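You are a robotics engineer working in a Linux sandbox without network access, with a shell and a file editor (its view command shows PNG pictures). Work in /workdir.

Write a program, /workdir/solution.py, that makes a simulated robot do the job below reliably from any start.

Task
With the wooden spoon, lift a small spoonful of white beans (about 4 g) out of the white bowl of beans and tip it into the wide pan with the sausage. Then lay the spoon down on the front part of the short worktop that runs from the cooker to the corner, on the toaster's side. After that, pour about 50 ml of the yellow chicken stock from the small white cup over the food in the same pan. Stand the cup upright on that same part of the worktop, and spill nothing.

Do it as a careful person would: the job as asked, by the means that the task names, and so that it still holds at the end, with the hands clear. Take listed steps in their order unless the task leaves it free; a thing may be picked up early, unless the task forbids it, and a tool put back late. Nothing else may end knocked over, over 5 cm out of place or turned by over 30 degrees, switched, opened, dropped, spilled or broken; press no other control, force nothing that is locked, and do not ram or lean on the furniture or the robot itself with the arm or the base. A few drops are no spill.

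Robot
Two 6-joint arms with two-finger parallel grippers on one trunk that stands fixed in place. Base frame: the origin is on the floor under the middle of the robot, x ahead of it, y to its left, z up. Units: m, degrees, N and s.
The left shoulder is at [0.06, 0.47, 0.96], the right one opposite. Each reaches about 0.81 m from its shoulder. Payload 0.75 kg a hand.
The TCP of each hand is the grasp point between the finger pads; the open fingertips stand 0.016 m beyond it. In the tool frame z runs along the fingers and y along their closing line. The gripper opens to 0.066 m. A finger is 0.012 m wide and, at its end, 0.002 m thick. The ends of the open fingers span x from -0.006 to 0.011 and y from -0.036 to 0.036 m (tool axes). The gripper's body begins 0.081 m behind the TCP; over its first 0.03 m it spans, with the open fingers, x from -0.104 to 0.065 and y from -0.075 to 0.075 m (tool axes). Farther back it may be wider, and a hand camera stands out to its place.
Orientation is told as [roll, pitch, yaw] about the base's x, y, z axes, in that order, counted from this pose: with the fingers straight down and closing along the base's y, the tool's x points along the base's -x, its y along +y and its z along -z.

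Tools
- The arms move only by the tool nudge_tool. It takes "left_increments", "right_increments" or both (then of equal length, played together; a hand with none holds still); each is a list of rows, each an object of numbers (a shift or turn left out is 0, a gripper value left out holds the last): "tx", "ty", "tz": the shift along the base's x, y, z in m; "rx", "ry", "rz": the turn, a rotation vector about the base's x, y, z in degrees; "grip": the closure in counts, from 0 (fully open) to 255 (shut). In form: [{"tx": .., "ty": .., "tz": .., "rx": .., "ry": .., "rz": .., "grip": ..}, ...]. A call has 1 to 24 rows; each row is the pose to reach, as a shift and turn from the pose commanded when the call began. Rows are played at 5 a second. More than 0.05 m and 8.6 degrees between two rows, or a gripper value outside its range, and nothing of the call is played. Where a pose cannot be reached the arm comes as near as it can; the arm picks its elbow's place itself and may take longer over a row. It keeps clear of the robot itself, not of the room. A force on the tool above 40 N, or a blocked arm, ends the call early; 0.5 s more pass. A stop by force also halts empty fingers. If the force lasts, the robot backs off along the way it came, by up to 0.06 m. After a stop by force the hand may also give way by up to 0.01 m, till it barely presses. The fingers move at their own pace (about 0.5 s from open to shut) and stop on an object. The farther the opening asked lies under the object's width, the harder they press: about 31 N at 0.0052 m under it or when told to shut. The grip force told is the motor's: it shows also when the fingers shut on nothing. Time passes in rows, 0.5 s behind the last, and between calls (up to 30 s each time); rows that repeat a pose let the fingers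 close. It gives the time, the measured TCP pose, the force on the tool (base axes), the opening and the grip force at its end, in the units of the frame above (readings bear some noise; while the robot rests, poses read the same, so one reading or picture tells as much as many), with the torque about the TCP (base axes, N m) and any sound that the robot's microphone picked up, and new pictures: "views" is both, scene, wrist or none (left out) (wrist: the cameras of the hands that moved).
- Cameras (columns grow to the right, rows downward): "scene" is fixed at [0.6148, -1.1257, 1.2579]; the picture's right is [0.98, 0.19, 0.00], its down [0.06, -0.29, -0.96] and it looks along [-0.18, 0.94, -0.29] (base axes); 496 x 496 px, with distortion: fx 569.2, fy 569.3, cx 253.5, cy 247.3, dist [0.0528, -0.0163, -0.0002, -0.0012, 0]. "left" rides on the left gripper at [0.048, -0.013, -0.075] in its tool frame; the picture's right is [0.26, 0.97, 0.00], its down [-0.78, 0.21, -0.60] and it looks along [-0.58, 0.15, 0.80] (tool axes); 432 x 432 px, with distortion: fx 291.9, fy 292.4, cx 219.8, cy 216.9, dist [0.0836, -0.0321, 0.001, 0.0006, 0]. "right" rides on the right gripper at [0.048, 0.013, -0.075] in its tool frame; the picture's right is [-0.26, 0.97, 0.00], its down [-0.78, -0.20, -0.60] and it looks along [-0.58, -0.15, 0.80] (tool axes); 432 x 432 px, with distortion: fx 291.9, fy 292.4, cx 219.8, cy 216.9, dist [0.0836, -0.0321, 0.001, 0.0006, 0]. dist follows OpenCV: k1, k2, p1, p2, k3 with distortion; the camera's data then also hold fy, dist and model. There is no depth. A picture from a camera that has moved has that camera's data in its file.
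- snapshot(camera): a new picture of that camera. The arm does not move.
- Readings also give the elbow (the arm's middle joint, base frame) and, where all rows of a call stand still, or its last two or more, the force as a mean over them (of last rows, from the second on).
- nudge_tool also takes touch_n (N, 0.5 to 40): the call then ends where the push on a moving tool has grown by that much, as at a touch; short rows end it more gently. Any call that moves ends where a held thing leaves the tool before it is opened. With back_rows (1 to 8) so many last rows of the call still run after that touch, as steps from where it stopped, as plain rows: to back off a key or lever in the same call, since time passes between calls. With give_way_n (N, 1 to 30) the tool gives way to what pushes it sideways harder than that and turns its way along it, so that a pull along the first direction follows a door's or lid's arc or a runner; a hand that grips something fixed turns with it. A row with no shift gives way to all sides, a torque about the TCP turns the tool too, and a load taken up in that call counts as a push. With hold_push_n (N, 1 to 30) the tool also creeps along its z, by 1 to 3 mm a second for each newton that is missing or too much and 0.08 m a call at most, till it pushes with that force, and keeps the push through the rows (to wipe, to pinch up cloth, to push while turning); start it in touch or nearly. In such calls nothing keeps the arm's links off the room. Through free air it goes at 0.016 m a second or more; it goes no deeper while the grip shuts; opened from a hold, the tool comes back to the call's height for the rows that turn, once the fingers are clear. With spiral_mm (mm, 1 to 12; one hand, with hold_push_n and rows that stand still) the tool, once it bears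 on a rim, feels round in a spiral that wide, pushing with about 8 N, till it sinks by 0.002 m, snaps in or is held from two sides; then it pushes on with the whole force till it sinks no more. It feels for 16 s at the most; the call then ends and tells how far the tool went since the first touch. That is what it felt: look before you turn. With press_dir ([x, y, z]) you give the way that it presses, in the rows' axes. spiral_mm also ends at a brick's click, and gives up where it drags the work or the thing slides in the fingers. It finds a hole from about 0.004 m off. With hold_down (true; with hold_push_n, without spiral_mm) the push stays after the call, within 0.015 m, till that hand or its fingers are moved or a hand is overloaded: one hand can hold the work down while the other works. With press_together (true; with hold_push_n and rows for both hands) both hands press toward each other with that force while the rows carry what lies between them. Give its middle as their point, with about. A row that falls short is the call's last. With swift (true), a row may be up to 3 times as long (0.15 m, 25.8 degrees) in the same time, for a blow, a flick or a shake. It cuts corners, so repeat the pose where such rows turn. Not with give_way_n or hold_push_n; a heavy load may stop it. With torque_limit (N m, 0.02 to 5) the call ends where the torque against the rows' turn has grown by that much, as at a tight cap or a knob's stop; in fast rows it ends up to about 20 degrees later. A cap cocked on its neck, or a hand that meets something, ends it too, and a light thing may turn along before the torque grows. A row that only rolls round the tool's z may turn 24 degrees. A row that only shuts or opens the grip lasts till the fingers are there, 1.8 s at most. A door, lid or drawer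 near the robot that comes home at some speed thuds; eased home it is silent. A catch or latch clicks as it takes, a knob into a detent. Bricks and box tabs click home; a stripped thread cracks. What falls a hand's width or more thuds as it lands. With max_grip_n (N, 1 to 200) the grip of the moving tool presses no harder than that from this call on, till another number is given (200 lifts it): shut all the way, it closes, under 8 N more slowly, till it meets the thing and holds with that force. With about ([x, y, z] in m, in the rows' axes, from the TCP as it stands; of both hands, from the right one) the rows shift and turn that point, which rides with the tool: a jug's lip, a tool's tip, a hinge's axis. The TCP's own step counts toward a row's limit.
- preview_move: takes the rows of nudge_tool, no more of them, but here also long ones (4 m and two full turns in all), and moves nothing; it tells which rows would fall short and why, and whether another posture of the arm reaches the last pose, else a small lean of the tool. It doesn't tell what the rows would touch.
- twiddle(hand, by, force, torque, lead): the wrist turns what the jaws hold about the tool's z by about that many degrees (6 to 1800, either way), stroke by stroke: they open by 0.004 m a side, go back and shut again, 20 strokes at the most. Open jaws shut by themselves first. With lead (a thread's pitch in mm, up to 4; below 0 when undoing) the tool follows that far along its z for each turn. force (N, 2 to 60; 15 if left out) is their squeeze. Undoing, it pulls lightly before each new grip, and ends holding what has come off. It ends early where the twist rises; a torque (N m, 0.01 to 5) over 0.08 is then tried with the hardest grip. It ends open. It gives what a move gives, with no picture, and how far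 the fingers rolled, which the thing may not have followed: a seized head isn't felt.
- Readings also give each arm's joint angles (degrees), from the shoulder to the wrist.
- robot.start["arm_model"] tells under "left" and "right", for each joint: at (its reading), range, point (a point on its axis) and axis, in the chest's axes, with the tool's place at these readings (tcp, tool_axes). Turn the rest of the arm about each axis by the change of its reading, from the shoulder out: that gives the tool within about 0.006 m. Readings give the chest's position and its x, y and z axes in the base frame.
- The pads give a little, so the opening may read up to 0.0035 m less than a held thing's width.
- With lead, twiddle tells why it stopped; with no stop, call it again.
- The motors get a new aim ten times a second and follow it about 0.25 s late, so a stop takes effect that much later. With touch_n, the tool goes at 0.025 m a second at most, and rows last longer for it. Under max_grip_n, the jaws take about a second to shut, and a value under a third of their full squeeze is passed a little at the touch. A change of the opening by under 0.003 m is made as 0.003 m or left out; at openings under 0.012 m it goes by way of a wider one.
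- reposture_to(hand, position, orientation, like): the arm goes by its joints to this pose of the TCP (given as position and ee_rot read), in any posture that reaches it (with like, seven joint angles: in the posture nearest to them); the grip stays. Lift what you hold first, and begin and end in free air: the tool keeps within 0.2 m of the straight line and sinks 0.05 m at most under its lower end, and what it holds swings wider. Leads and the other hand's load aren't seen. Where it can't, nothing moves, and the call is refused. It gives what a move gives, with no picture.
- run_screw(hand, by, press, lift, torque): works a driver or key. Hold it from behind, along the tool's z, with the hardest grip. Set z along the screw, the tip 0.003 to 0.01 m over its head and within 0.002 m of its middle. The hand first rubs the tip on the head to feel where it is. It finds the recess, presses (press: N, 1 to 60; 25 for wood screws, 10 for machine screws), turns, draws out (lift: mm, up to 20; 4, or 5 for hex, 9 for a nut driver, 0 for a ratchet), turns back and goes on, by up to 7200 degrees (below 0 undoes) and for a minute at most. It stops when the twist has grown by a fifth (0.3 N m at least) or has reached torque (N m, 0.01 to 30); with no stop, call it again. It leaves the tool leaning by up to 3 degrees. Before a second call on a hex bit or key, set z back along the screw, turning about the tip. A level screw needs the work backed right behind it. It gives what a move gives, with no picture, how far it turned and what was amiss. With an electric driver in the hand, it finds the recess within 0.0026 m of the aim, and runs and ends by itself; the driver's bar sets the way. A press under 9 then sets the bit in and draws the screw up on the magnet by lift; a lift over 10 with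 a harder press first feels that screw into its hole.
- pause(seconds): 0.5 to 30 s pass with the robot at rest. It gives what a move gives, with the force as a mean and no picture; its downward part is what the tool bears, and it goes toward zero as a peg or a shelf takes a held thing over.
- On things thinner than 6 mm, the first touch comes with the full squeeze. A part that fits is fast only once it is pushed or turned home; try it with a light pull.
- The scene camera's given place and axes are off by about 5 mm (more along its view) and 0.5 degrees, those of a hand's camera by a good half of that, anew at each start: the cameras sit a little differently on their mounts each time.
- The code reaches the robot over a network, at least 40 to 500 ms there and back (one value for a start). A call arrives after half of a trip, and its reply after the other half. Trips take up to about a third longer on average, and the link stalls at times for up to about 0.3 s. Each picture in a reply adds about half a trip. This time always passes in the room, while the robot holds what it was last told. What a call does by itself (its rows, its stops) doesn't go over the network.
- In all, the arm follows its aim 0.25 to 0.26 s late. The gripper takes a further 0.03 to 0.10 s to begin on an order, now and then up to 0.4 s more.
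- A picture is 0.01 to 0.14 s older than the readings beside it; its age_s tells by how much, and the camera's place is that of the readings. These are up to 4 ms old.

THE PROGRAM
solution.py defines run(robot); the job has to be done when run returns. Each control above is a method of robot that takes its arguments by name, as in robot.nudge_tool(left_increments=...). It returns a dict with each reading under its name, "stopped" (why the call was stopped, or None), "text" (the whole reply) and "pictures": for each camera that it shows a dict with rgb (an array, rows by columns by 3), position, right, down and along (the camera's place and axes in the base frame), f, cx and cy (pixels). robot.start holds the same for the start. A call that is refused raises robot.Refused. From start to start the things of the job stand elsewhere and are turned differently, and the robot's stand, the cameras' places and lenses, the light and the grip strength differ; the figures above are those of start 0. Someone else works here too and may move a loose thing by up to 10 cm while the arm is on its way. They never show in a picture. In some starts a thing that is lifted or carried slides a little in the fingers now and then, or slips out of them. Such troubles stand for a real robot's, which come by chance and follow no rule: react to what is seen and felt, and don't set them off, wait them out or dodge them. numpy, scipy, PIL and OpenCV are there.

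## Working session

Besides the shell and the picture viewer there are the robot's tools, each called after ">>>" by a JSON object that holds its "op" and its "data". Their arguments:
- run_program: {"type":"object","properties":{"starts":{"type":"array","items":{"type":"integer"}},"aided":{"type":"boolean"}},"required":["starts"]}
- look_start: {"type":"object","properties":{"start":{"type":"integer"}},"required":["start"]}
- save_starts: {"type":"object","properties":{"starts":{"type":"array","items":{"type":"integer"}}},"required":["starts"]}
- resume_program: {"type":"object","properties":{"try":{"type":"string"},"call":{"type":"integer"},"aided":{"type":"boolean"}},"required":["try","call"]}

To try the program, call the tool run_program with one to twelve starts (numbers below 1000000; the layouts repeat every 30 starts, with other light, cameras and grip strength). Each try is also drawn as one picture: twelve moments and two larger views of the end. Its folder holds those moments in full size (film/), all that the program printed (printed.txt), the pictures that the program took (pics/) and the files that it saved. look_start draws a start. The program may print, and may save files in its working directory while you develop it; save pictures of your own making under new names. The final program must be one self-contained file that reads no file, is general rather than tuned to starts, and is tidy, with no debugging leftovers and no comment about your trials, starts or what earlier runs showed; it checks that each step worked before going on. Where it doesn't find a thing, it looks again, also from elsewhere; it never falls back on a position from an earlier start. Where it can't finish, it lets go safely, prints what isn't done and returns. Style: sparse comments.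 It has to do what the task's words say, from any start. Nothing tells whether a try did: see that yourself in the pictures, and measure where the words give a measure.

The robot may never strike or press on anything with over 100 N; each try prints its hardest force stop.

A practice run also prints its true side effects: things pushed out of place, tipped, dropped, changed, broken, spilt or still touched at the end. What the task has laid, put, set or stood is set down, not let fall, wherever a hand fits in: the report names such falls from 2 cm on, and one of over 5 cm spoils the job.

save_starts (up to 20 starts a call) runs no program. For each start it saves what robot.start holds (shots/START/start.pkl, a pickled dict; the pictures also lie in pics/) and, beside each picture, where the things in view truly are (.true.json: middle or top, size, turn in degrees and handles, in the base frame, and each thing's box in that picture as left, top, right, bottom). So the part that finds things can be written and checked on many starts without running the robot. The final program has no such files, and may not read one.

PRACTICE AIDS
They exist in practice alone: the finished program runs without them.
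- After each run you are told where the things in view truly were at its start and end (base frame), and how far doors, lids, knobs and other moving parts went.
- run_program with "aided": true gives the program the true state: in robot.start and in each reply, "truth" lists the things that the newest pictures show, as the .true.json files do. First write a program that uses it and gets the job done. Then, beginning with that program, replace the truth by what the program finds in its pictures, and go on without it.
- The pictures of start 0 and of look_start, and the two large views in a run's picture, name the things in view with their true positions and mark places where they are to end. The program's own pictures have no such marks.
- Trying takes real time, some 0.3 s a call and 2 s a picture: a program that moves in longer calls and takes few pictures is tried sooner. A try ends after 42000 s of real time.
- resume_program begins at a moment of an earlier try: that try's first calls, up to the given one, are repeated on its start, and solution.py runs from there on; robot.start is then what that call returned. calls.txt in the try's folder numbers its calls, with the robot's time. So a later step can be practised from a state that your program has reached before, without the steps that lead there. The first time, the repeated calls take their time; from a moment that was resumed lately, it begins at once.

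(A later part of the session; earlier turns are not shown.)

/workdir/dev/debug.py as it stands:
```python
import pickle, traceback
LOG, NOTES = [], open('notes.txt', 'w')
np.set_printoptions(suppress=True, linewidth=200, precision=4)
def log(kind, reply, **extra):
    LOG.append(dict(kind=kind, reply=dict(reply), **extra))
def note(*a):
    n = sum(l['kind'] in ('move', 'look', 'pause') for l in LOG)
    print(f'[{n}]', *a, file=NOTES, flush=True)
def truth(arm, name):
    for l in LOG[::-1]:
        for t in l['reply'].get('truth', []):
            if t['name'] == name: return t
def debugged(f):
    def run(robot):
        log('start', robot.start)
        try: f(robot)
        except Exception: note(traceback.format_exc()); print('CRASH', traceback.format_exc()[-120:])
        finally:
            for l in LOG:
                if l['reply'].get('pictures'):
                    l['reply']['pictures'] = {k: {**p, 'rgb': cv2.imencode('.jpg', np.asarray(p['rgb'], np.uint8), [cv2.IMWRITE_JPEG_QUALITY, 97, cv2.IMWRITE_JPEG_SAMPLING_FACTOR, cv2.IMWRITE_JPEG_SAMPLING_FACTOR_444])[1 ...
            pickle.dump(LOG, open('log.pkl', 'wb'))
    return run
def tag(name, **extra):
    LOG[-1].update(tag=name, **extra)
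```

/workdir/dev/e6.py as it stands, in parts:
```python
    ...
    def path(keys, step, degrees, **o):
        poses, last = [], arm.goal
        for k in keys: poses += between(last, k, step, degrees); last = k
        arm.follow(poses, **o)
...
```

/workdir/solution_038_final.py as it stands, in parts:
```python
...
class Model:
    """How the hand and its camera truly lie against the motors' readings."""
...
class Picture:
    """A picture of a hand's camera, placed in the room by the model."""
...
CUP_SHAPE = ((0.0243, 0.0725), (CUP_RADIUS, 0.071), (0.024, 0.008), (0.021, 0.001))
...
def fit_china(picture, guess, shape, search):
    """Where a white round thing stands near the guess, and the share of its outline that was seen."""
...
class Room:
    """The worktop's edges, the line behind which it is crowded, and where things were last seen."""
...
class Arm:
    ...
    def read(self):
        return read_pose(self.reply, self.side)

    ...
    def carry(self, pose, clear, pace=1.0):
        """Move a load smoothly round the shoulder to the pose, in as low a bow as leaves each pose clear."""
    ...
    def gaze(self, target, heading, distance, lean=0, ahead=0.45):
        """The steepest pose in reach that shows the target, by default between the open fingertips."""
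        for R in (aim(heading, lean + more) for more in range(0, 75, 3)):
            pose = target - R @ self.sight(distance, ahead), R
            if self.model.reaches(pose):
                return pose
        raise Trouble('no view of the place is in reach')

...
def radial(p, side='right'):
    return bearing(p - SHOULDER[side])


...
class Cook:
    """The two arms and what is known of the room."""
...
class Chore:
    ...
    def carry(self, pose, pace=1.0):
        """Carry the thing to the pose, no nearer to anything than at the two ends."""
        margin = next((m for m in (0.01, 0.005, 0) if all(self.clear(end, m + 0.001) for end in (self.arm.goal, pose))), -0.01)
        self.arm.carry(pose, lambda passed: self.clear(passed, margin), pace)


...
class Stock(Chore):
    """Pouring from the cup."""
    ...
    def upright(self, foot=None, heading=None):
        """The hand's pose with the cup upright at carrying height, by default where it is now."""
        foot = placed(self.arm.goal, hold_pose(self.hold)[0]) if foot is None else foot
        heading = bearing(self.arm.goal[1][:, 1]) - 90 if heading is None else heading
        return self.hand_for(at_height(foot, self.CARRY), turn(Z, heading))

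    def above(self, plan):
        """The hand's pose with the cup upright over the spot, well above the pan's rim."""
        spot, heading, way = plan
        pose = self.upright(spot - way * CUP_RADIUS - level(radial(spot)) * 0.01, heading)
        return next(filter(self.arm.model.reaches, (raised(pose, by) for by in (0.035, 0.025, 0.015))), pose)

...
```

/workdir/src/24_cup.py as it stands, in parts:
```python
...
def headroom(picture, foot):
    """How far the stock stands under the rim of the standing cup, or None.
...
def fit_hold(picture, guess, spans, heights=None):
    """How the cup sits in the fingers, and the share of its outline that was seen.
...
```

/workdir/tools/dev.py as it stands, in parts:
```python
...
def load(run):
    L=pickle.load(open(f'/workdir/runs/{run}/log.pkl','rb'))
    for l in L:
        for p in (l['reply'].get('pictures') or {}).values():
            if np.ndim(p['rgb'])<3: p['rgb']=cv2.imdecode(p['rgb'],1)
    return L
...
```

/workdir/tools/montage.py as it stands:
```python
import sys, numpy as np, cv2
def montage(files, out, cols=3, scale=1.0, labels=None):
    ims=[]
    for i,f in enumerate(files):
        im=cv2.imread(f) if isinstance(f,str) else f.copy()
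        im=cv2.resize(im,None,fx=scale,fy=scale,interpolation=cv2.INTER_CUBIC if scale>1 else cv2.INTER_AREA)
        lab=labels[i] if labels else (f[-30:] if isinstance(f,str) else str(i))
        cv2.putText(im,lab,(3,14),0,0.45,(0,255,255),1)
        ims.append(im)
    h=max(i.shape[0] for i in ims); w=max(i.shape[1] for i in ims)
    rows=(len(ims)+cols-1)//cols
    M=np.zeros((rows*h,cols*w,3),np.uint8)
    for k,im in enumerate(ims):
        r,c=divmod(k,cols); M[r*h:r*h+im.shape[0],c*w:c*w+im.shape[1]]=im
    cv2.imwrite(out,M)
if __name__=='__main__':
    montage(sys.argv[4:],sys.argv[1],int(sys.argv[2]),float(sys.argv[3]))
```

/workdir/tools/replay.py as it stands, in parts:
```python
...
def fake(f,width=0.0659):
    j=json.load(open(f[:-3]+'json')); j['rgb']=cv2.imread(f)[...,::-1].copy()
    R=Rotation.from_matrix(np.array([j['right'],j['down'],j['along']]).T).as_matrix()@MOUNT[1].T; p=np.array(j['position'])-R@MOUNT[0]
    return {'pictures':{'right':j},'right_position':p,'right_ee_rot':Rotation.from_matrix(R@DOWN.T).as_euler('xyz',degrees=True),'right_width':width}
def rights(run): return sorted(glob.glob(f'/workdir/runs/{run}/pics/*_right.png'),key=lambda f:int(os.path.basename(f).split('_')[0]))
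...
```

```bash
cd /workdir && ls runs/031_start132/film runs/040_start183/film | tr '\n' ' '; tail -3 runs/031_start132/printed.txt; python3 - <<'EOF'
import cv2,numpy as np,glob,os,sys
sys.path.insert(0,'/workdir/tools')
from montage import montage
ims=[];lab=[]
for run,ks in (('040_start183',[-1]),('038_start183',[-1]),('031_start132',[-2,-1])):
    fs=sorted(glob.glob(f'/workdir/runs/{run}/film/*')); a=cv2.imread(sorted(glob.glob(f'/workdir/runs/{run.replace("040","038")}/film/*'))[0])[:,120:520].astype(float)
    for k in ks:
        b=cv2.imread(fs[k])[:,120:520].astype(float); g=np.median((b.sum(2)+3)/(a.sum(2)+3))
        ims.append(np.clip(60+5*(b/g-a),0,255).astype(np.uint8)[:260,60:]); lab.append(run+' '+os.path.basename(fs[k]))
montage(ims,'/workdir/view/a.png',2,1.8,lab)
EOF
```

```text
runs/031_start132/film: 00_0s.png 01_22s.png 02_47s.png 03_63s.png 04_86s.png 05_117s.png 06_144s.png 07_188s.png 08_226s.png 09_269s.png 10_337s.png 11_380s.png  runs/040_start183/film: 00_0s.png 01_16s.png 02_34s.png 03_45s.png 04_62s.png 05_84s.png 06_104s.png 07_125s.png 08_149s.png 09_167s.png 10_200s.png 11_236s.png Not done: pour the stock, stand the cup on the worktop (the cup is not to be seen).
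```

View /workdir/view/a.png

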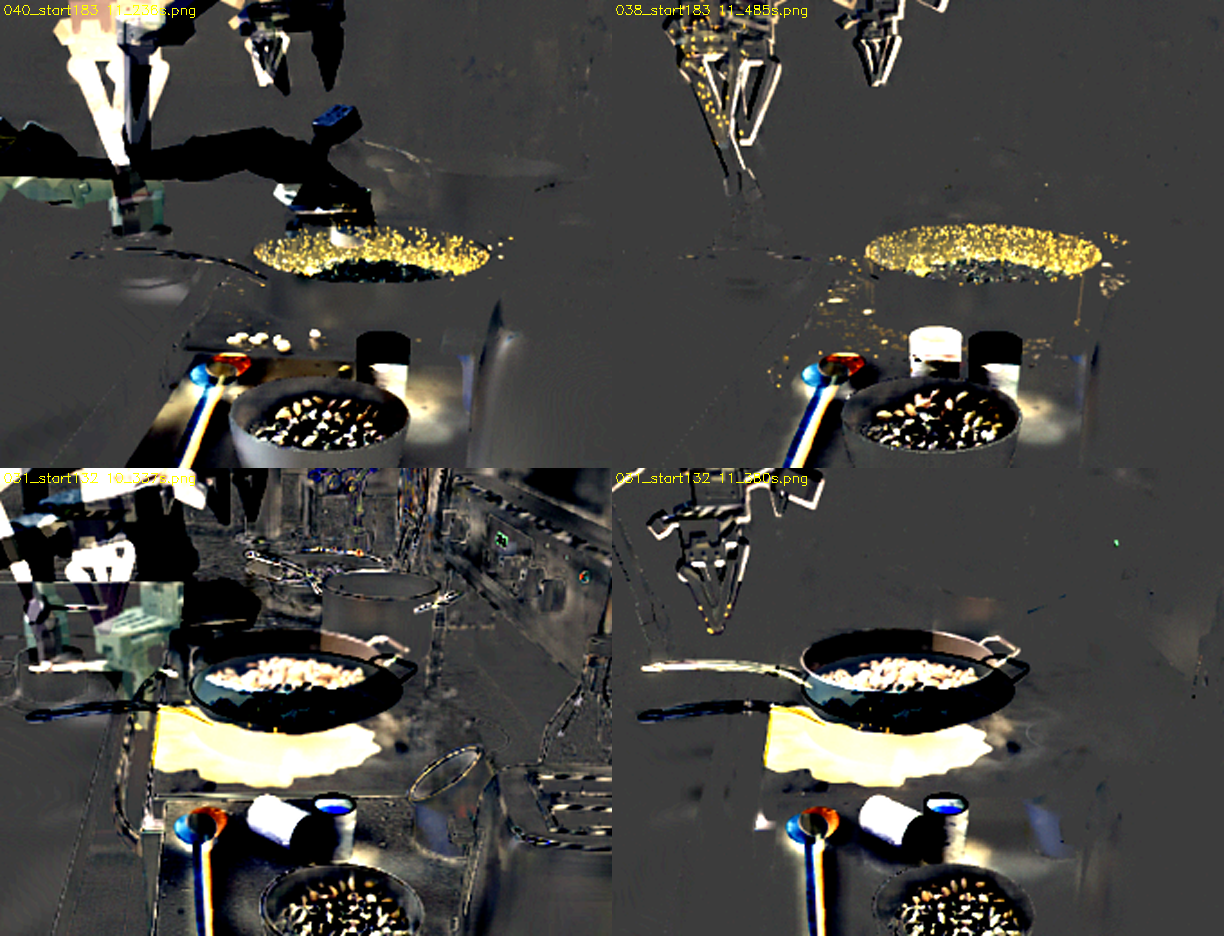

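```bash
cd /workdir && sed -n 66,110p src/24_cup.py; cat tools/holdeval.py; cat tools/dev.py; cat > /tmp/prof.py <<'EOF'
__name__='x'
exec(open('/workdir/tools/replay.py').read())
import time,cProfile,pstats
S=pickle.load(open('/workdir/runs/039_start183/state.pkl','rb'))
class Rb:
    start=pickle.load(open('/workdir/shots/3/start.pkl','rb'))
cook=Cook(Rb); cook.arm.model=Model('right',*S['model']); cook.room=Room(0,0); vars(cook.room).update(S['room']); vars(cook.arm).update(S['arms'][0])
b=Stock(cook); vars(b).update(S['broth'])
P=Picture(fake(rights('039_start183')[-1],0.043),cook.arm.model)
def T(n,f):
    t=time.process_time(); r=f(); print(n,round(time.process_time()-t,2)); return r
print(T('hold',lambda:fit_hold(P,b.seen_hold,(0.012,0.0004,0.007,18,0.75),b.HEIGHTS)))
st=T('stand',b.plan_stand)
cook.arm.follow=lambda poses,**k:print('rows',len(poses))
T('carry',lambda:b.carry(b.upright(*st),1.4))
T('above',lambda:b.above(S['plan']))
T('gaze',lambda:cook.arm.gaze(st[0]+Z*0.06,radial(st[0])-10,0.18,3,0.33))
G=Picture(fake(rights('038_start183')[-1]),cook.arm.model)
f=T('china',lambda:fit_china(G,st[0],CUP_SHAPE,0.015)); T('head',lambda:headroom(G,f[0]))
cProfile.run('fit_hold(P,b.seen_hold,(0.012,0.0004,0.007,18,0.75),b.HEIGHTS)','/tmp/p'); pstats.Stats('/tmp/p').sort_stats('tottime').print_stats(8)
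EOF
OMP_NUM_THREADS=1 python3 /tmp/prof.py 2>&1 | cut -c1-150 | grep -v '^$'
```

```text
def fit_hold(picture, guess, spans, heights=None):
    """How the cup sits in the fingers, and the share of its outline that was seen.

    It is sought within the spans of the guess, or of the guess shifted to each of the heights. Only sharp edges
    round a smooth face count, as the hand throws soft shadows and the food is full of edges.
    """
    image = np.log(cv2.GaussianBlur(picture.rgb[..., 1:].mean(2), (0, 0), 1.0) + 15)
    sides, steps = np.arange(80) // 20 % 2 == 0, np.array([0.001, 0.0004, 0.0002, 1.5, 0.75])

    def in_view(pixels):
        return ((pixels > 6) & (pixels < len(image) - 7)).all(-1)

    def scores(holds, part):
        outline = cup_outline(picture, holds)[:, :, part]
        near, far = (cv2.blur(contrast(image, *outline, reach), (5, 1)) for reach in (2, 6))
        rough = sum(np.clip(np.abs(contrast(image, *outline, 2, aside)) - 0.06, 0, 0.1) for aside in (14, 22))
        sharp = np.clip(np.abs(near) - 0.5 * np.abs(far - near), 0, 0.1)
        fit_hold.parts = sharp, rough, in_view(outline[0]), near, far  #D
        return (sharp - rough - 0.04 * in_view(outline[0])).sum(1) - np.abs(holds - guess) @ [10, 30, 8, 0.01, 0]

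    def search(hold, height, span, part):
        holds = lattice(np.r_[hold[:2], height, hold[3:]], span, 2 * np.ceil(span / steps).astype(int) + 1)
        return holds[scores(holds, part).argmax()]

    def refine(hold):
        hold, good = fit_outline(image, lambda v: cup_outline(picture, v[None])[:, 0], hold,
                                 np.array([0.001, 0.0005, 0.001, 1.5, 1]), (3,), 0.012, signed=False)
        fit_hold.good.append(good)  #D
        visible = max(45, in_view(cup_outline(picture, hold[None])[0]).sum())
        return hold, good.sum() / visible, good[~sides].reshape(2, -1).mean(1).max()

    fit_hold.good = []  #D
    heights, across = heights or guess[2:3], np.multiply(spans, [1, 1, 0, 1, 1])
    lines = [search(guess, guess[2], 0.4 * across, sides)] + [search(guess, h, across, sides) for h in heights[::3]]
    along = np.array([0.001, 0, spans[2], 1.5, 0])
    fits = [refine(guess)] + [refine(search(line, h, along, ~sides)) for line, h in product(lines, heights)]
    fit_hold.fits = fits  #D
    holds, seen, end_seen = map(np.array, zip(*fits))
    return fits[(scores(holds, slice(None)) + 5 * (seen + end_seen)).argmax()][:2]
exec(open('/workdir/tools/dev.py').read())
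import multiprocessing as mp
cv2.setNumThreads(1); note=lambda *a:None
def one(f):
    out=[os.path.basename(f)[5:-4]]; T=[]
    for l in pickle.load(open(f,'rb')):
        if l['tag'] not in('straddle','held'): continue
        p=l['reply']['pictures']['right']; p['rgb']=cv2.imdecode(p['rgb'],1); P=pic(l); lean=np.degrees(np.arccos(-P.hand[1][2,2])); t=time.time()
        if l['tag']=='straddle': h,g=fit_hold(P,np.array([0,0,(lean-55)*0.0003,lean,0]),(0.012,0.007,0.008,1.5,0.75)); first=True; out.append(f'\n  S{lean:.0f}')
        elif first: h,g=fit_hold(P,np.r_[h[0],-0.0005,h[2:4],0],(0.006,0.002,0.005,3,1.5)); first=False
        else: h,g=fit_hold(P,h,(0.012,0.0004,0.045,18,0.75))
        T.append(time.time()-t)
        out.append(f'{h[0]*1000:.0f},{h[2]*1000:.0f},a{h[3]:.0f}g{g*10:.0f}')
    return ' '.join(out)+(f' t{np.max(T):.1f}' if T else '')
with mp.Pool(2) as pool: print('\n'.join(pool.map(one,sorted(glob.glob('/workdir/sets/hold_'+(sys.argv[1] if len(sys.argv)>1 else '')+'*')))))
import sys,pickle,time,glob,json,os
sys.path.insert(0,'/workdir/tools')
for f in sorted(glob.glob('/workdir/src/*.py')): exec(compile(open(f).read(),f,'exec'))
from montage import montage
np.set_printoptions(suppress=True,linewidth=200,precision=3)
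def bgr(P): return np.ascontiguousarray(P.rgb[...,::-1].astype(np.uint8))
def dots(im,uv,col=(0,0,255),k=1,o=(0,0),r=1):
    for u in np.reshape(uv,(-1,2)): cv2.circle(im,tuple(np.round((u-o+.5)*k-.5).astype(int).tolist()),r,col,-1)
note=print
def load(run):
    L=pickle.load(open(f'/workdir/runs/{run}/log.pkl','rb'))
    for l in L:
        for p in (l['reply'].get('pictures') or {}).values():
            if np.ndim(p['rgb'])<3: p['rgb']=cv2.imdecode(p['rgb'],1)
    return L
def pic(l, model=None):
    return Picture(l['reply'], model or Model(l.get('side','right'), l['x'], l['shift']))
def looks(L, side=None, tag=None):
    return [l for l in L if l['kind']=='look' and (side is None or l.get('side','right')==side) and (tag is None or l.get('tag','').startswith(tag))]
def true_of(l, name):
    return next((t for t in l['reply'].get('truth',[]) if t['name']==name), None)
hold 1.08
(array([-0.001, -0.001,  0.002, 55.247, -0.87 ]), np.float64(0.9122807017543859))
stand 0.02
rows 19
carry 0.01
above 0.0
gaze 0.0
china 0.02
head 0.05
Tue Jan  5 01:00:34 2027    /tmp/p
         604358 function calls (603916 primitive calls) in 1.154 seconds
   Ordered by: internal time
   List reduced from 239 to 8 due to restriction <8>
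   ncalls  tottime  percall  cumtime  percall filename:lineno(function)
     2720    0.187    0.000    0.762    0.000 /workdir/src/24_cup.py:53(cup_outline)
     8160    0.175    0.000    0.175    0.000 {built-in method numpy._core._multiarray_umath.c_einsum}
     2720    0.140    0.000    0.171    0.000 /workdir/src/10_core.py:152(project)
     6078    0.077    0.000    0.077    0.000 {method 'reduce' of 'numpy.ufunc' objects}
     2720    0.060    0.000    0.075    0.000 /workdir/src/24_cup.py:46(hold_pose)
      152    0.055    0.000    0.055    0.000 {remap}
     2720    0.047    0.000    0.047    0.000 /workdir/src/10_core.py:146(from_tool)
```

```bash
cd /workdir && ls && cmp solution.py solution_038_final.py && wc -l src/* solution.py && diff -rq src src_bak_038; cat build.sh
```

```text
__pycache__
build.sh
dev
notes.txt
pics
runs
sets
shots
solution.py
solution_035_final.py
solution_038_final.py
src
src_bak_023
src_bak_027
src_bak_030
src_bak_032
src_bak_034
src_bak_037
src_bak_038
start0
tools
view
   372 src/10_core.py
   166 src/20_find.py
    59 src/22_held.py
    46 src/23_count.py
   105 src/24_cup.py
    60 src/26_room.py
   161 src/30_arm.py
   134 src/40_job.py
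   385 src/50_beans.py
   277 src/60_stock.py
    39 src/70_run.py
  1754 solution.py
  3558 total
#!/bin/bash
# build.sh [experiment.py] -> solution.py with debug hooks;  build.sh final -> stripped
cd /workdir
if [ "$1" = final ]; then cat src/*.py | grep -v '#D$' > solution.py
else { cat src/*.py; cat dev/debug.py; [ -n "$1" ] && cat "$@"; echo 'run = debugged(run)'; } > solution.py; fi
python3 -m py_compile solution.py
```

```bash
cd /workdir && cat src/60_stock.py
```

```text
class Stock(Chore):
    """Pouring from the cup."""

    WANTED, SLACK, LAG = 50, 8, 2.5  # ml; the lag has not yet run out when the cup comes up again
    CARRY = 1.012
    # The grip is low, so that a cup that slides down still has wall between the fingers.
    HOLDS = [np.array([0, 0, (lean - 55) * 0.0003, lean, 0]) for lean in (55, 48, 40, 30)]
    HEIGHTS = 0.002, -0.012, -0.026, -0.04, -0.054
    LEAST_LEAN = 42  # a steeper hand cannot pour, but can fetch the cup to a freer place
    SHAPE = np.vstack([ring(Z * h, CUP_RADIUS, 16) for h in (0.002, 0.036, CUP_HEIGHT)])

    def __init__(self, cook):
        super().__init__(cook)
        self.hold = self.seen_hold = self.depth = self.stand = None
        self.poured, self.tipped, self.made_out = 0, False, True

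    def hand_for(self, foot, R, hold=None):
        """The hand's pose that puts the cup at the foot with these axes."""
        at, axes = hold_pose(self.hold if hold is None else hold)
        return foot - R @ axes.T @ at, R @ axes.T

    def points(self, pose):
        return placed(pose, np.vstack([hand_shape(0.045), placed(hold_pose(self.hold), self.SHAPE)]))

    def approach(self, foot, heading, hold):
        """Poses from the hover down to the grip."""
        grip = self.hand_for(foot, turn(Z, heading), hold)
        hover = backed(grip, 0.08)[0] + Z * 0.02, aim(heading, hold[3] - 22)
        return [hover, *between(hover, backed(grip, 0.035), 0.03, 10), grip]

    def stance(self, feet, holds):
        """The place, heading and hold that leave the hand the most room."""
        hand, model = hand_shape(0.066), self.arm.model
        for margin, leans in ((0.02, 1), (0.012, 2), (0.008, 4), (0.004, 4), (0.001, 4)):
            for hold, foot, aside in product(holds[:leans], feet, sorted(range(-120, 121, 8), key=lambda a: abs(a + 28))):
                poses = self.approach(foot, radial(foot) + aside, hold)
                lifted = raised(poses[-1], self.CARRY - TOP)
                if (all(self.room.sunk(placed(pose, hand), margin, ['cup']) <= 0 for pose in poses[::-1])
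                        and model.reaches(*poses, lifted, raised(poses[0], 0.02), spare=4)):
                    note('stance', margin, foot, aside, hold)  #D
                    return foot, radial(foot) + aside, hold
        raise Trouble('there is no room for the hand at the cup')

    def gauge(self):
        """Look steeply into the standing cup for how far the stock stands under its rim."""
        arm, room = self.arm, self.room
        for aside, lean in ((-10, 3), (20, -3), (-25, -6), (45, 0), (0, -6)):
            arm.swing(arm.gaze(room.cup + Z * 0.06, radial(room.cup) + aside, 0.18, lean, 0.33), grip=OPEN)
            picture = arm.look()
            foot, seen = fit_china(picture, room.cup, CUP_SHAPE, 0.015)
            depth = headroom(picture, foot) if seen > 0.3 else None
            tag('gauge', cup=room.cup); note('GAUGE', foot, seen, depth)  #D
            if depth is not None:
                gone = millilitres(depth - (self.depth or depth))
                if self.tipped:
                    self.poured += gone
                elif gone > 3:
                    print(f'About {gone:.0f} ml of stock were spilt.')
                room.cup, self.depth, self.tipped = foot, depth, False
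                note('RESULT', self.poured)  #D
                return
            if seen < 0.5:
                self.cook.watch('cup')
        raise Trouble('the stock in the cup is not to be seen')

    def close_on(self, heading, hold):
        """Shut the fingers if the cup is seen between them; tells whether they have it."""
        arm = self.arm
        found, seen = fit_hold(arm.look(), hold, (0.012, 0.007, 0.008, 1.5, 0.75))
        tag('straddle'); note('straddle', found, seen); rel(arm, 'open', 'small white cup')  #D
        if seen < 0.48:
            return False
        if np.abs(found[:2]).max() > 0.004:
            arm.go((arm.pose[0] + turn(Z, heading) @ [*found[:2], 0], arm.goal[1]))
        if not 0.036 < arm.set_grip(SHUT) < 0.05:
            return False
        self.seen_hold, seen = fit_hold(arm.look(), hold, (0.01, 0.0024, 0.007, 3, 1.5))
        tag('held'); note('hold', self.seen_hold, seen); rel(arm, 'held', 'small white cup')  #D
        p, R = arm.pose
        self.hold = np.r_[self.seen_hold[:2], TOP + GRIP_HEIGHT - (p + R @ GRIP_POINT)[2], np.degrees(np.arccos(-R[2, 2])), 0]
        note('   HOLD', self.hold)  #D
        return True

    def take(self):
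        """Grip the standing cup from the side and lift it."""
        arm, room = self.arm, self.room
        for least in (0.35, 0.3, 0.25, 0.2, 0.15):
            room.back = max(room.back, room.cup[0] + 0.05)
            foot, heading, hold = self.stance([room.cup], self.HOLDS)
            hover, *inward, grip = self.approach(foot, heading, hold)
            arm.swing(raised(hover, 0.02), grip=OPEN)
            arm.go(hover)
            arm.settle(0.003, 2)
            found, seen = fit_china(arm.look(), foot, CUP_SHAPE, 0.006)
            tag('hover', cup=foot); note('hover', found - foot, seen)  #D
            if seen > least and apart(found, foot) < 0.003 / least:
                arm.go(*inward, step=0.02)
                arm.go(grip, step=0.012)
                arm.settle(0.002, 3)
                if self.close_on(heading, hold):
                    arm.holds, room.cup, self.stand = self, None, (foot, heading)
                    return self.lift()
                arm.set_grip(OPEN)
                arm.go(*inward[::-1], hover, step=0.02)
            arm.go(raised(hover, 0.02))
            self.cook.watch('cup')
        raise Trouble('the cup could not be gripped')

    def check_hold(self):
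        """Look how the cup sits in the fingers; tells whether it has slid."""
        hold, seen = fit_hold(self.arm.look(), self.seen_hold, (0.012, 0.0004, 0.007, 18, 0.75), self.HEIGHTS)
        tag('held'); note('hold', hold, seen); rel(self.arm, 'held', 'small white cup')  #D
        if self.arm.width < 0.02:
            raise Lost('the cup left the fingers')
        change = (hold - self.seen_hold) * [1, 0, 1, 1, 0]
        self.made_out = seen > 0.48
        slid = self.made_out and (np.abs(change) > [0.004, 1, 0.004, 4, 1]).any()
        if slid:
            self.hold, self.seen_hold = self.hold + change, hold
        return slid

    def sits_firmly(self):
        """Whether the fingers have the cup's middle, well away from the lip."""
        return self.made_out and abs(self.hold[0]) < 0.014 and abs(self.hold[2]) < 0.018

    def lift(self):
        """Raise the cup slowly and a little at a time, for as long as it is seen to sit firmly."""
        for stages in range(5, 0, -1):
            top = self.upright()
            self.arm.go(raised(top, (self.arm.goal[0][2] - top[0][2]) * (1 - 1 / stages)), step=0.004)
            self.check_hold()
            if not self.sits_firmly():
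                return
        self.stand = None

    def tilted(self, plan, tilt):
        """The hand's pose with the cup tilted so far and its lip as low over the food as is safe."""
        spot, heading, way = plan
        tip = turn(np.cross(Z, way), tilt)
        foot, R = at_height(spot, 0.985) - tip @ (way * CUP_RADIUS + Z * CUP_HEIGHT), tip @ turn(Z, heading)
        pose = self.hand_for(foot, R)
        return raised(pose, max(0, self.room.sunk(self.points(pose), 0.011)) + 0.005)

    def plan_pour(self, final):
        """The spot, the hand's heading and the way to tip that keep the lip low and near the pan's middle."""
        pan, plans = self.room.pan, []
        out = radial(pan)
        for (heading, way), aside in product(((-10, -85), (-20, -80), (-30, -80), (-40, -85), (-50, -85)), (-0.02, 0, 0.02, 0.04)):
            for back in np.arange(0, 0.116, 0.005):
                plan = pan - level(out) * back + level(out + 90) * aside, out + heading, level(out + way)
                poses = []
                for tilt in (final, 50, 35, 20, 0):
                    poses.append(self.tilted(plan, tilt))
                    if not self.arm.model.reaches(poses[-1], spare=1):
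                        break
                else:
                    if not self.arm.model.reaches(self.above(plan), spare=0):
                        continue
                    plans.append((np.mean([p[2] for p, _ in poses[:3]]) + 0.3 * apart(plan[0], pan), plan))
                    break
        if not plans:
            raise Trouble('the pan is out of reach')
        return min(plans, key=lambda plan: plan[0])[1]

    def upright(self, foot=None, heading=None):
        """The hand's pose with the cup upright at carrying height, by default where it is now."""
        foot = placed(self.arm.goal, hold_pose(self.hold)[0]) if foot is None else foot
        heading = bearing(self.arm.goal[1][:, 1]) - 90 if heading is None else heading
        return self.hand_for(at_height(foot, self.CARRY), turn(Z, heading))

    def above(self, plan):
        """The hand's pose with the cup upright over the spot, well above the pan's rim."""
        spot, heading, way = plan
        pose = self.upright(spot - way * CUP_RADIUS - level(radial(spot)) * 0.01, heading)
        return next(filter(self.arm.model.reaches, (raised(pose, by) for by in (0.035, 0.025, 0.015))), pose)

    def bring(self, final):
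        """Carry the cup over the pan; tells the plan for pouring, or None if the cup needs a new grip."""
        for _ in range(5):
            if not (self.sits_firmly() and self.LEAST_LEAN < self.hold[3] < 70):
                break
            plan = self.plan_pour(final)
            self.carry(self.above(plan))
            if not any((self.cook.pan_moved(), self.check_hold())):
                return plan
        return None

    def pour(self):
        """Tilt the cup over the food as far as leaves the wanted amount less in it."""
        arm = self.arm
        wanted = min(self.depth + (self.WANTED + self.LAG - self.poured) / millilitres(1), DEPTH - 0.001)
        final = brentq(lambda tilt: headroom_after(tilt) - wanted, 1, 89.9)
        onset = brentq(lambda tilt: headroom_after(tilt) - self.depth, 1, 89.9) - 6
        plan = self.bring(final)
        if plan is None:
            return
        note('PLAN', 'final', final, 'off', apart(plan[0], self.room.pan), 'heading', plan[1] - radial(self.room.pan), [round(placed(self.tilted(plan, t), hold_pose(self.hold)[0] + hold_pose(self.hold)[1] @ (turn(Z, -plan[1]) @ plan[2] * CUP_RADIUS + Z * CUP_HEIGHT))[2], 3) for t in (35, 50, final)])  #D
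        if V['dry']: self.poured = 50; return  #D
        self.helper.go_home()
        arm.go(*(self.tilted(plan, tilt) for tilt in np.linspace(0, onset, 8)), step=0.012, degrees=5)
        if self.check_hold():
            arm.go(self.tilted(plan, onset), step=0.012, degrees=5)
        arm.settle(0.004, 1)
        self.tipped = True
        arm.go(*(self.tilted(plan, tilt) for tilt in np.r_[np.arange(onset, final, 4), final, final]))
        self.check_hold()
        arm.go(*[self.tilted(plan, final)] * 2)
        rel(arm, 'final', 'small white cup')  #D
        top = self.above(plan)
        back = [(self.tilted(plan, final * (1 - s)), s) for s in np.linspace(0.1, 1, 10)]
        arm.go(*((p + (top[0] - back[-1][0][0]) * s, R) for (p, R), s in back), degrees=8)

    def plan_stand(self):
        """A free spot of the worktop's front part, and the hand's heading there."""
        room = self.room
        spots = Grid(room.front + 0.07, room.front + 0.24, room.side - 0.46, room.side - 0.07, 0.02).points(TOP).reshape(-1, 3)
        cost = apart(spots, np.array([room.front + 0.18, room.side - 0.11, 0])) + 0.1 * (apart(spots, SHOULDER['right']) > 0.525)
        spots = [s for s in spots[np.argsort(cost)] if room.sunk(ring(s, CUP_RADIUS, 16), 0.045) <= 0]
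        return self.stance(spots[:40], [self.hold])[:2]

    def set_down(self):
        """Stand the cup on the worktop's front part, or straight back if it slid as it was lifted."""
        arm = self.arm
        self.check_hold()
        if self.stand is None:
            if not self.clear(arm.goal, 0.005) or arm.goal[0][2] < self.CARRY:
                arm.go(self.upright(), step=0.015)
            stand = self.plan_stand()
            self.carry(self.upright(*stand), 1.4 if self.tipped else 1)
            self.stand = stand
            self.check_hold()
        (foot, heading), ceiling = self.stand, arm.goal[0][2] - 0.004
        for height in (0.012, 0.006, 0.006):
            p, R = self.hand_for(foot + Z * (height if self.made_out else 0.06), turn(Z, heading))
            arm.go((at_height(p, min(p[2], ceiling)), R), step=0.015)
            if not self.made_out or not self.check_hold():
                break
        hover, *inward, grip = self.approach(foot, heading, self.hold)
        by_touch = {'touch_n': 8} if arm.goal[0][2] > grip[0][2] + 0.016 else {}
        arm.go(raised(grip, min(-0.002, ceiling - grip[0][2])), step=0.004, free=False, **by_touch)
        rel(arm, 'down', 'small white cup')  #D
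        arm.let_go(OPEN)
        rel(arm, 'free', 'small white cup')  #D
        arm.holds, self.room.cup, more = None, foot, max(0, arm.goal[0][2] - grip[0][2])
        arm.go(*(raised(pose, more) for pose in (*inward[::-1], hover, raised(hover, 0.02))), step=0.025)

    def serve(self):
        """Pour till the level in the cup, gauged while it stands, has dropped by the wanted amount."""
        if self.arm.holds:
            self.set_down()
        self.cook.sight_pan()
        self.cook.watch('cup')
        self.gauge()
        for _ in range(6):
            if self.poured > self.WANTED - self.SLACK:
                return
            self.take()
            self.pour()
            self.set_down()
            self.gauge()
        raise Trouble('too little stock came out of the cup')

    def put_away(self):
        """See to it that the cup stands on the worktop's front part."""
        for _ in range(4):
            if self.arm.holds:
                self.set_down()
            if self.room.cup is None:
                self.cook.watch('cup')
            if self.room.on_front(self.room.cup):
                return
            self.take()
            self.set_down()
            self.gauge()
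        raise Trouble('the cup does not stand in its place')
```

```bash
cd /workdir && cat src/70_run.py; cat src/24_cup.py
```

```text
def persist(arm, step):
    """Do the step; after a slip or another setback, begin it again from how things then stand."""
    for tries_left in range(4, -1, -1):
        try:
            return step()
        except Trouble as trouble:
            note('SETBACK', trouble, [(f.name, f.lineno) for f in traceback.extract_tb(trouble.__traceback__)][1:])  #D
            if isinstance(trouble, Lost):
                arm.holds = None
                arm.set_grip(OPEN if arm.width > 0.02 else counts_for(0.024))
            if not tries_left:
                raise
            arm.rise()


def run(robot):
    cook = Cook(robot)
    note('V', V)  #D
    steps = ['tip the beans into the pan', 'lay the spoon down', 'pour the stock', 'stand the cup on the worktop']
    try:
        cook.survey()
        beans, broth = Beans(cook), Stock(cook)
        for step in (beans.serve, beans.put_away, broth.serve, broth.put_away):
            persist(cook.arm, step)
            steps.pop(0)
        print(f'{beans.served} beans and {broth.poured:.0f} ml of stock went into the pan.')
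    except (Trouble, robot.Refused) as trouble:
        note(traceback.format_exc())  #D
        print(f'Not done: {", ".join(steps)} ({trouble}).')
    try:
        if cook.arm.holds:
            cook.arm.holds.set_down()
        cook.arm.rise()
        cook.arm.go_home()
        cook.helper.go_home()
    except (Trouble, robot.Refused) as trouble:
        print(f'Not done: bring the hands clear ({trouble}).')


# ---------------------------------------------------------------- the cup

BORE, DEPTH = 0.0217, 0.067


def headroom(picture, foot):
    """How far the stock stands under the rim of the standing cup, or None.

    The stock shows as a lens, bounded by the near side of the rim and by its own far edge.
    """
    rim = foot + Z * (CUP_HEIGHT - 0.0005)
    away = (rim - picture.eye)[:2] / (picture.eye[2] - rim[2])

    def outline(v):
        x, y, depth = np.split(v, 3, -1)
        half = np.arccos(np.clip(np.linalg.norm(away) * depth / (2 * BORE), 0, 0.9))
        t = np.radians(bearing(away) + np.repeat([0, 180], 30)) + half * np.tile(np.linspace(-0.8, 0.8, 30), 2)
        z = rim[2] - depth * np.repeat([1, 0], 30)
        return [picture.project(np.stack([x + BORE * np.cos(t - d), y + BORE * np.sin(t - d), z], -1)) for d in (0, 0.01)]

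    _, green, blue = cv2.split(cv2.morphologyEx(cv2.GaussianBlur(picture.rgb, (0, 0), 0.6), cv2.MORPH_OPEN, np.ones((3, 3))))
    white = (blue + 8) / (green + 8)
    guesses = lattice([*rim[:2], 0.035], (0.0028, 0.0028, 0.03), (9, 9, 51))
    guesses = guesses[guesses[:, 2] * np.linalg.norm(away) < 1.8 * BORE]
    guess = guesses[np.clip(contrast(np.log(white), *outline(guesses), 2), -0.1, 0.8).sum(1).argmax()]
    v, good = fit_outline(white, outline, guess, np.array([0.002, 0.002, 0.005]), (2.5, 2.5), 0.025)
    note('headroom', guess[2], v, good.mean())  #D
    return v[2] if min(good[:30].mean(), good[30:].mean()) > 0.5 else None


def headroom_after(tilt):
    """How far under the rim the stock stands again after the cup was tilted so far."""
    u = np.linspace(-1, 1, 201)
    return np.average(np.minimum(BORE * (1 - u) * np.tan(np.radians(tilt)), DEPTH), weights=np.sqrt(1 - u * u))


def millilitres(drop):
    return 1e6 * np.pi * BORE ** 2 * drop


GRIP_HEIGHT, GRIP_POINT = 0.03, np.array([PAD, 0, -0.016])


def hold_pose(hold):
    """The cup's foot and axes in the tool frame, from its shift on the pads, the hand's lean and its roll."""
    hold = np.asarray(hold, float)
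    R = DOWN @ Rotation.from_euler('YX', hold[..., 3:] * [1, -1], degrees=True).as_matrix()
    return GRIP_POINT + np.einsum('...ij,...j->...i', R, hold[..., :3] - Z * GRIP_HEIGHT), R


def cup_outline(picture, holds):
    """For each hold: pixels on the cup's sides, rim and foot, and pixels just ahead of them."""
    foot, R = hold_pose(holds)
    eye = np.einsum('ni,nij->nj', picture.to_tool(picture.eye) - foot, R)
    s = np.linspace(-0.9, 0.9, 20) + np.array([[0], [0.01]])
    side, one = np.interp(s, (-1, 1), (0.008, 0.071)), np.ones_like(s)
    height = np.hstack([side, 0.0715 * one, 0.079 - side, 0.0005 + 0.004 * s ** 4])[:, None]
    angle = (np.arctan2(eye[:, 1:2], eye[:, :1])
             + np.hstack([one, -s, -one, s])[:, None] * np.arccos(CUP_RADIUS / np.hypot(eye[:, :1], eye[:, 1:2])))
    radius = np.interp(height, (0.0005, 0.003, 0.008, 0.07), (0.021, 0.0232, 0.024, CUP_RADIUS))
    points = np.stack([radius * np.cos(angle), radius * np.sin(angle), height + 0 * angle], -1)
    return picture.project(picture.from_tool(np.einsum('nij,anpj->anpi', R, points) + foot[:, None]))


def fit_hold(picture, guess, spans, heights=None):
    """How the cup sits in the fingers, and the share of its outline that was seen.

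    It is sought within the spans of the guess, or of the guess shifted to each of the heights. Only sharp edges
    round a smooth face count, as the hand throws soft shadows and the food is full of edges.
    """
    image = np.log(cv2.GaussianBlur(picture.rgb[..., 1:].mean(2), (0, 0), 1.0) + 15)
    sides, steps = np.arange(80) // 20 % 2 == 0, np.array([0.001, 0.0004, 0.0002, 1.5, 0.75])

    def in_view(pixels):
        return ((pixels > 6) & (pixels < len(image) - 7)).all(-1)

    def scores(holds, part):
        outline = cup_outline(picture, holds)[:, :, part]
        near, far = (cv2.blur(contrast(image, *outline, reach), (5, 1)) for reach in (2, 6))
        rough = sum(np.clip(np.abs(contrast(image, *outline, 2, aside)) - 0.06, 0, 0.1) for aside in (14, 22))
        sharp = np.clip(np.abs(near) - 0.5 * np.abs(far - near), 0, 0.1)
        fit_hold.parts = sharp, rough, in_view(outline[0]), near, far  #D
        return (sharp - rough - 0.04 * in_view(outline[0])).sum(1) - np.abs(holds - guess) @ [10, 30, 8, 0.01, 0]

    def search(hold, height, span, part):
        holds = lattice(np.r_[hold[:2], height, hold[3:]], span, 2 * np.ceil(span / steps).astype(int) + 1)
        return holds[scores(holds, part).argmax()]

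    def refine(hold):
        hold, good = fit_outline(image, lambda v: cup_outline(picture, v[None])[:, 0], hold,
                                 np.array([0.001, 0.0005, 0.001, 1.5, 1]), (3,), 0.012, signed=False)
        fit_hold.good.append(good)  #D
        visible = max(45, in_view(cup_outline(picture, hold[None])[0]).sum())
        return hold, good.sum() / visible, good[~sides].reshape(2, -1).mean(1).max()

    fit_hold.good = []  #D
    heights, across = heights or guess[2:3], np.multiply(spans, [1, 1, 0, 1, 1])
    lines = [search(guess, guess[2], 0.4 * across, sides)] + [search(guess, h, across, sides) for h in heights[::3]]
    along = np.array([0.001, 0, spans[2], 1.5, 0])
    fits = [refine(guess)] + [refine(search(line, h, along, ~sides)) for line, h in product(lines, heights)]
    fit_hold.fits = fits  #D
    holds, seen, end_seen = map(np.array, zip(*fits))
    return fits[(scores(holds, slice(None)) + 5 * (seen + end_seen)).argmax()][:2]
```

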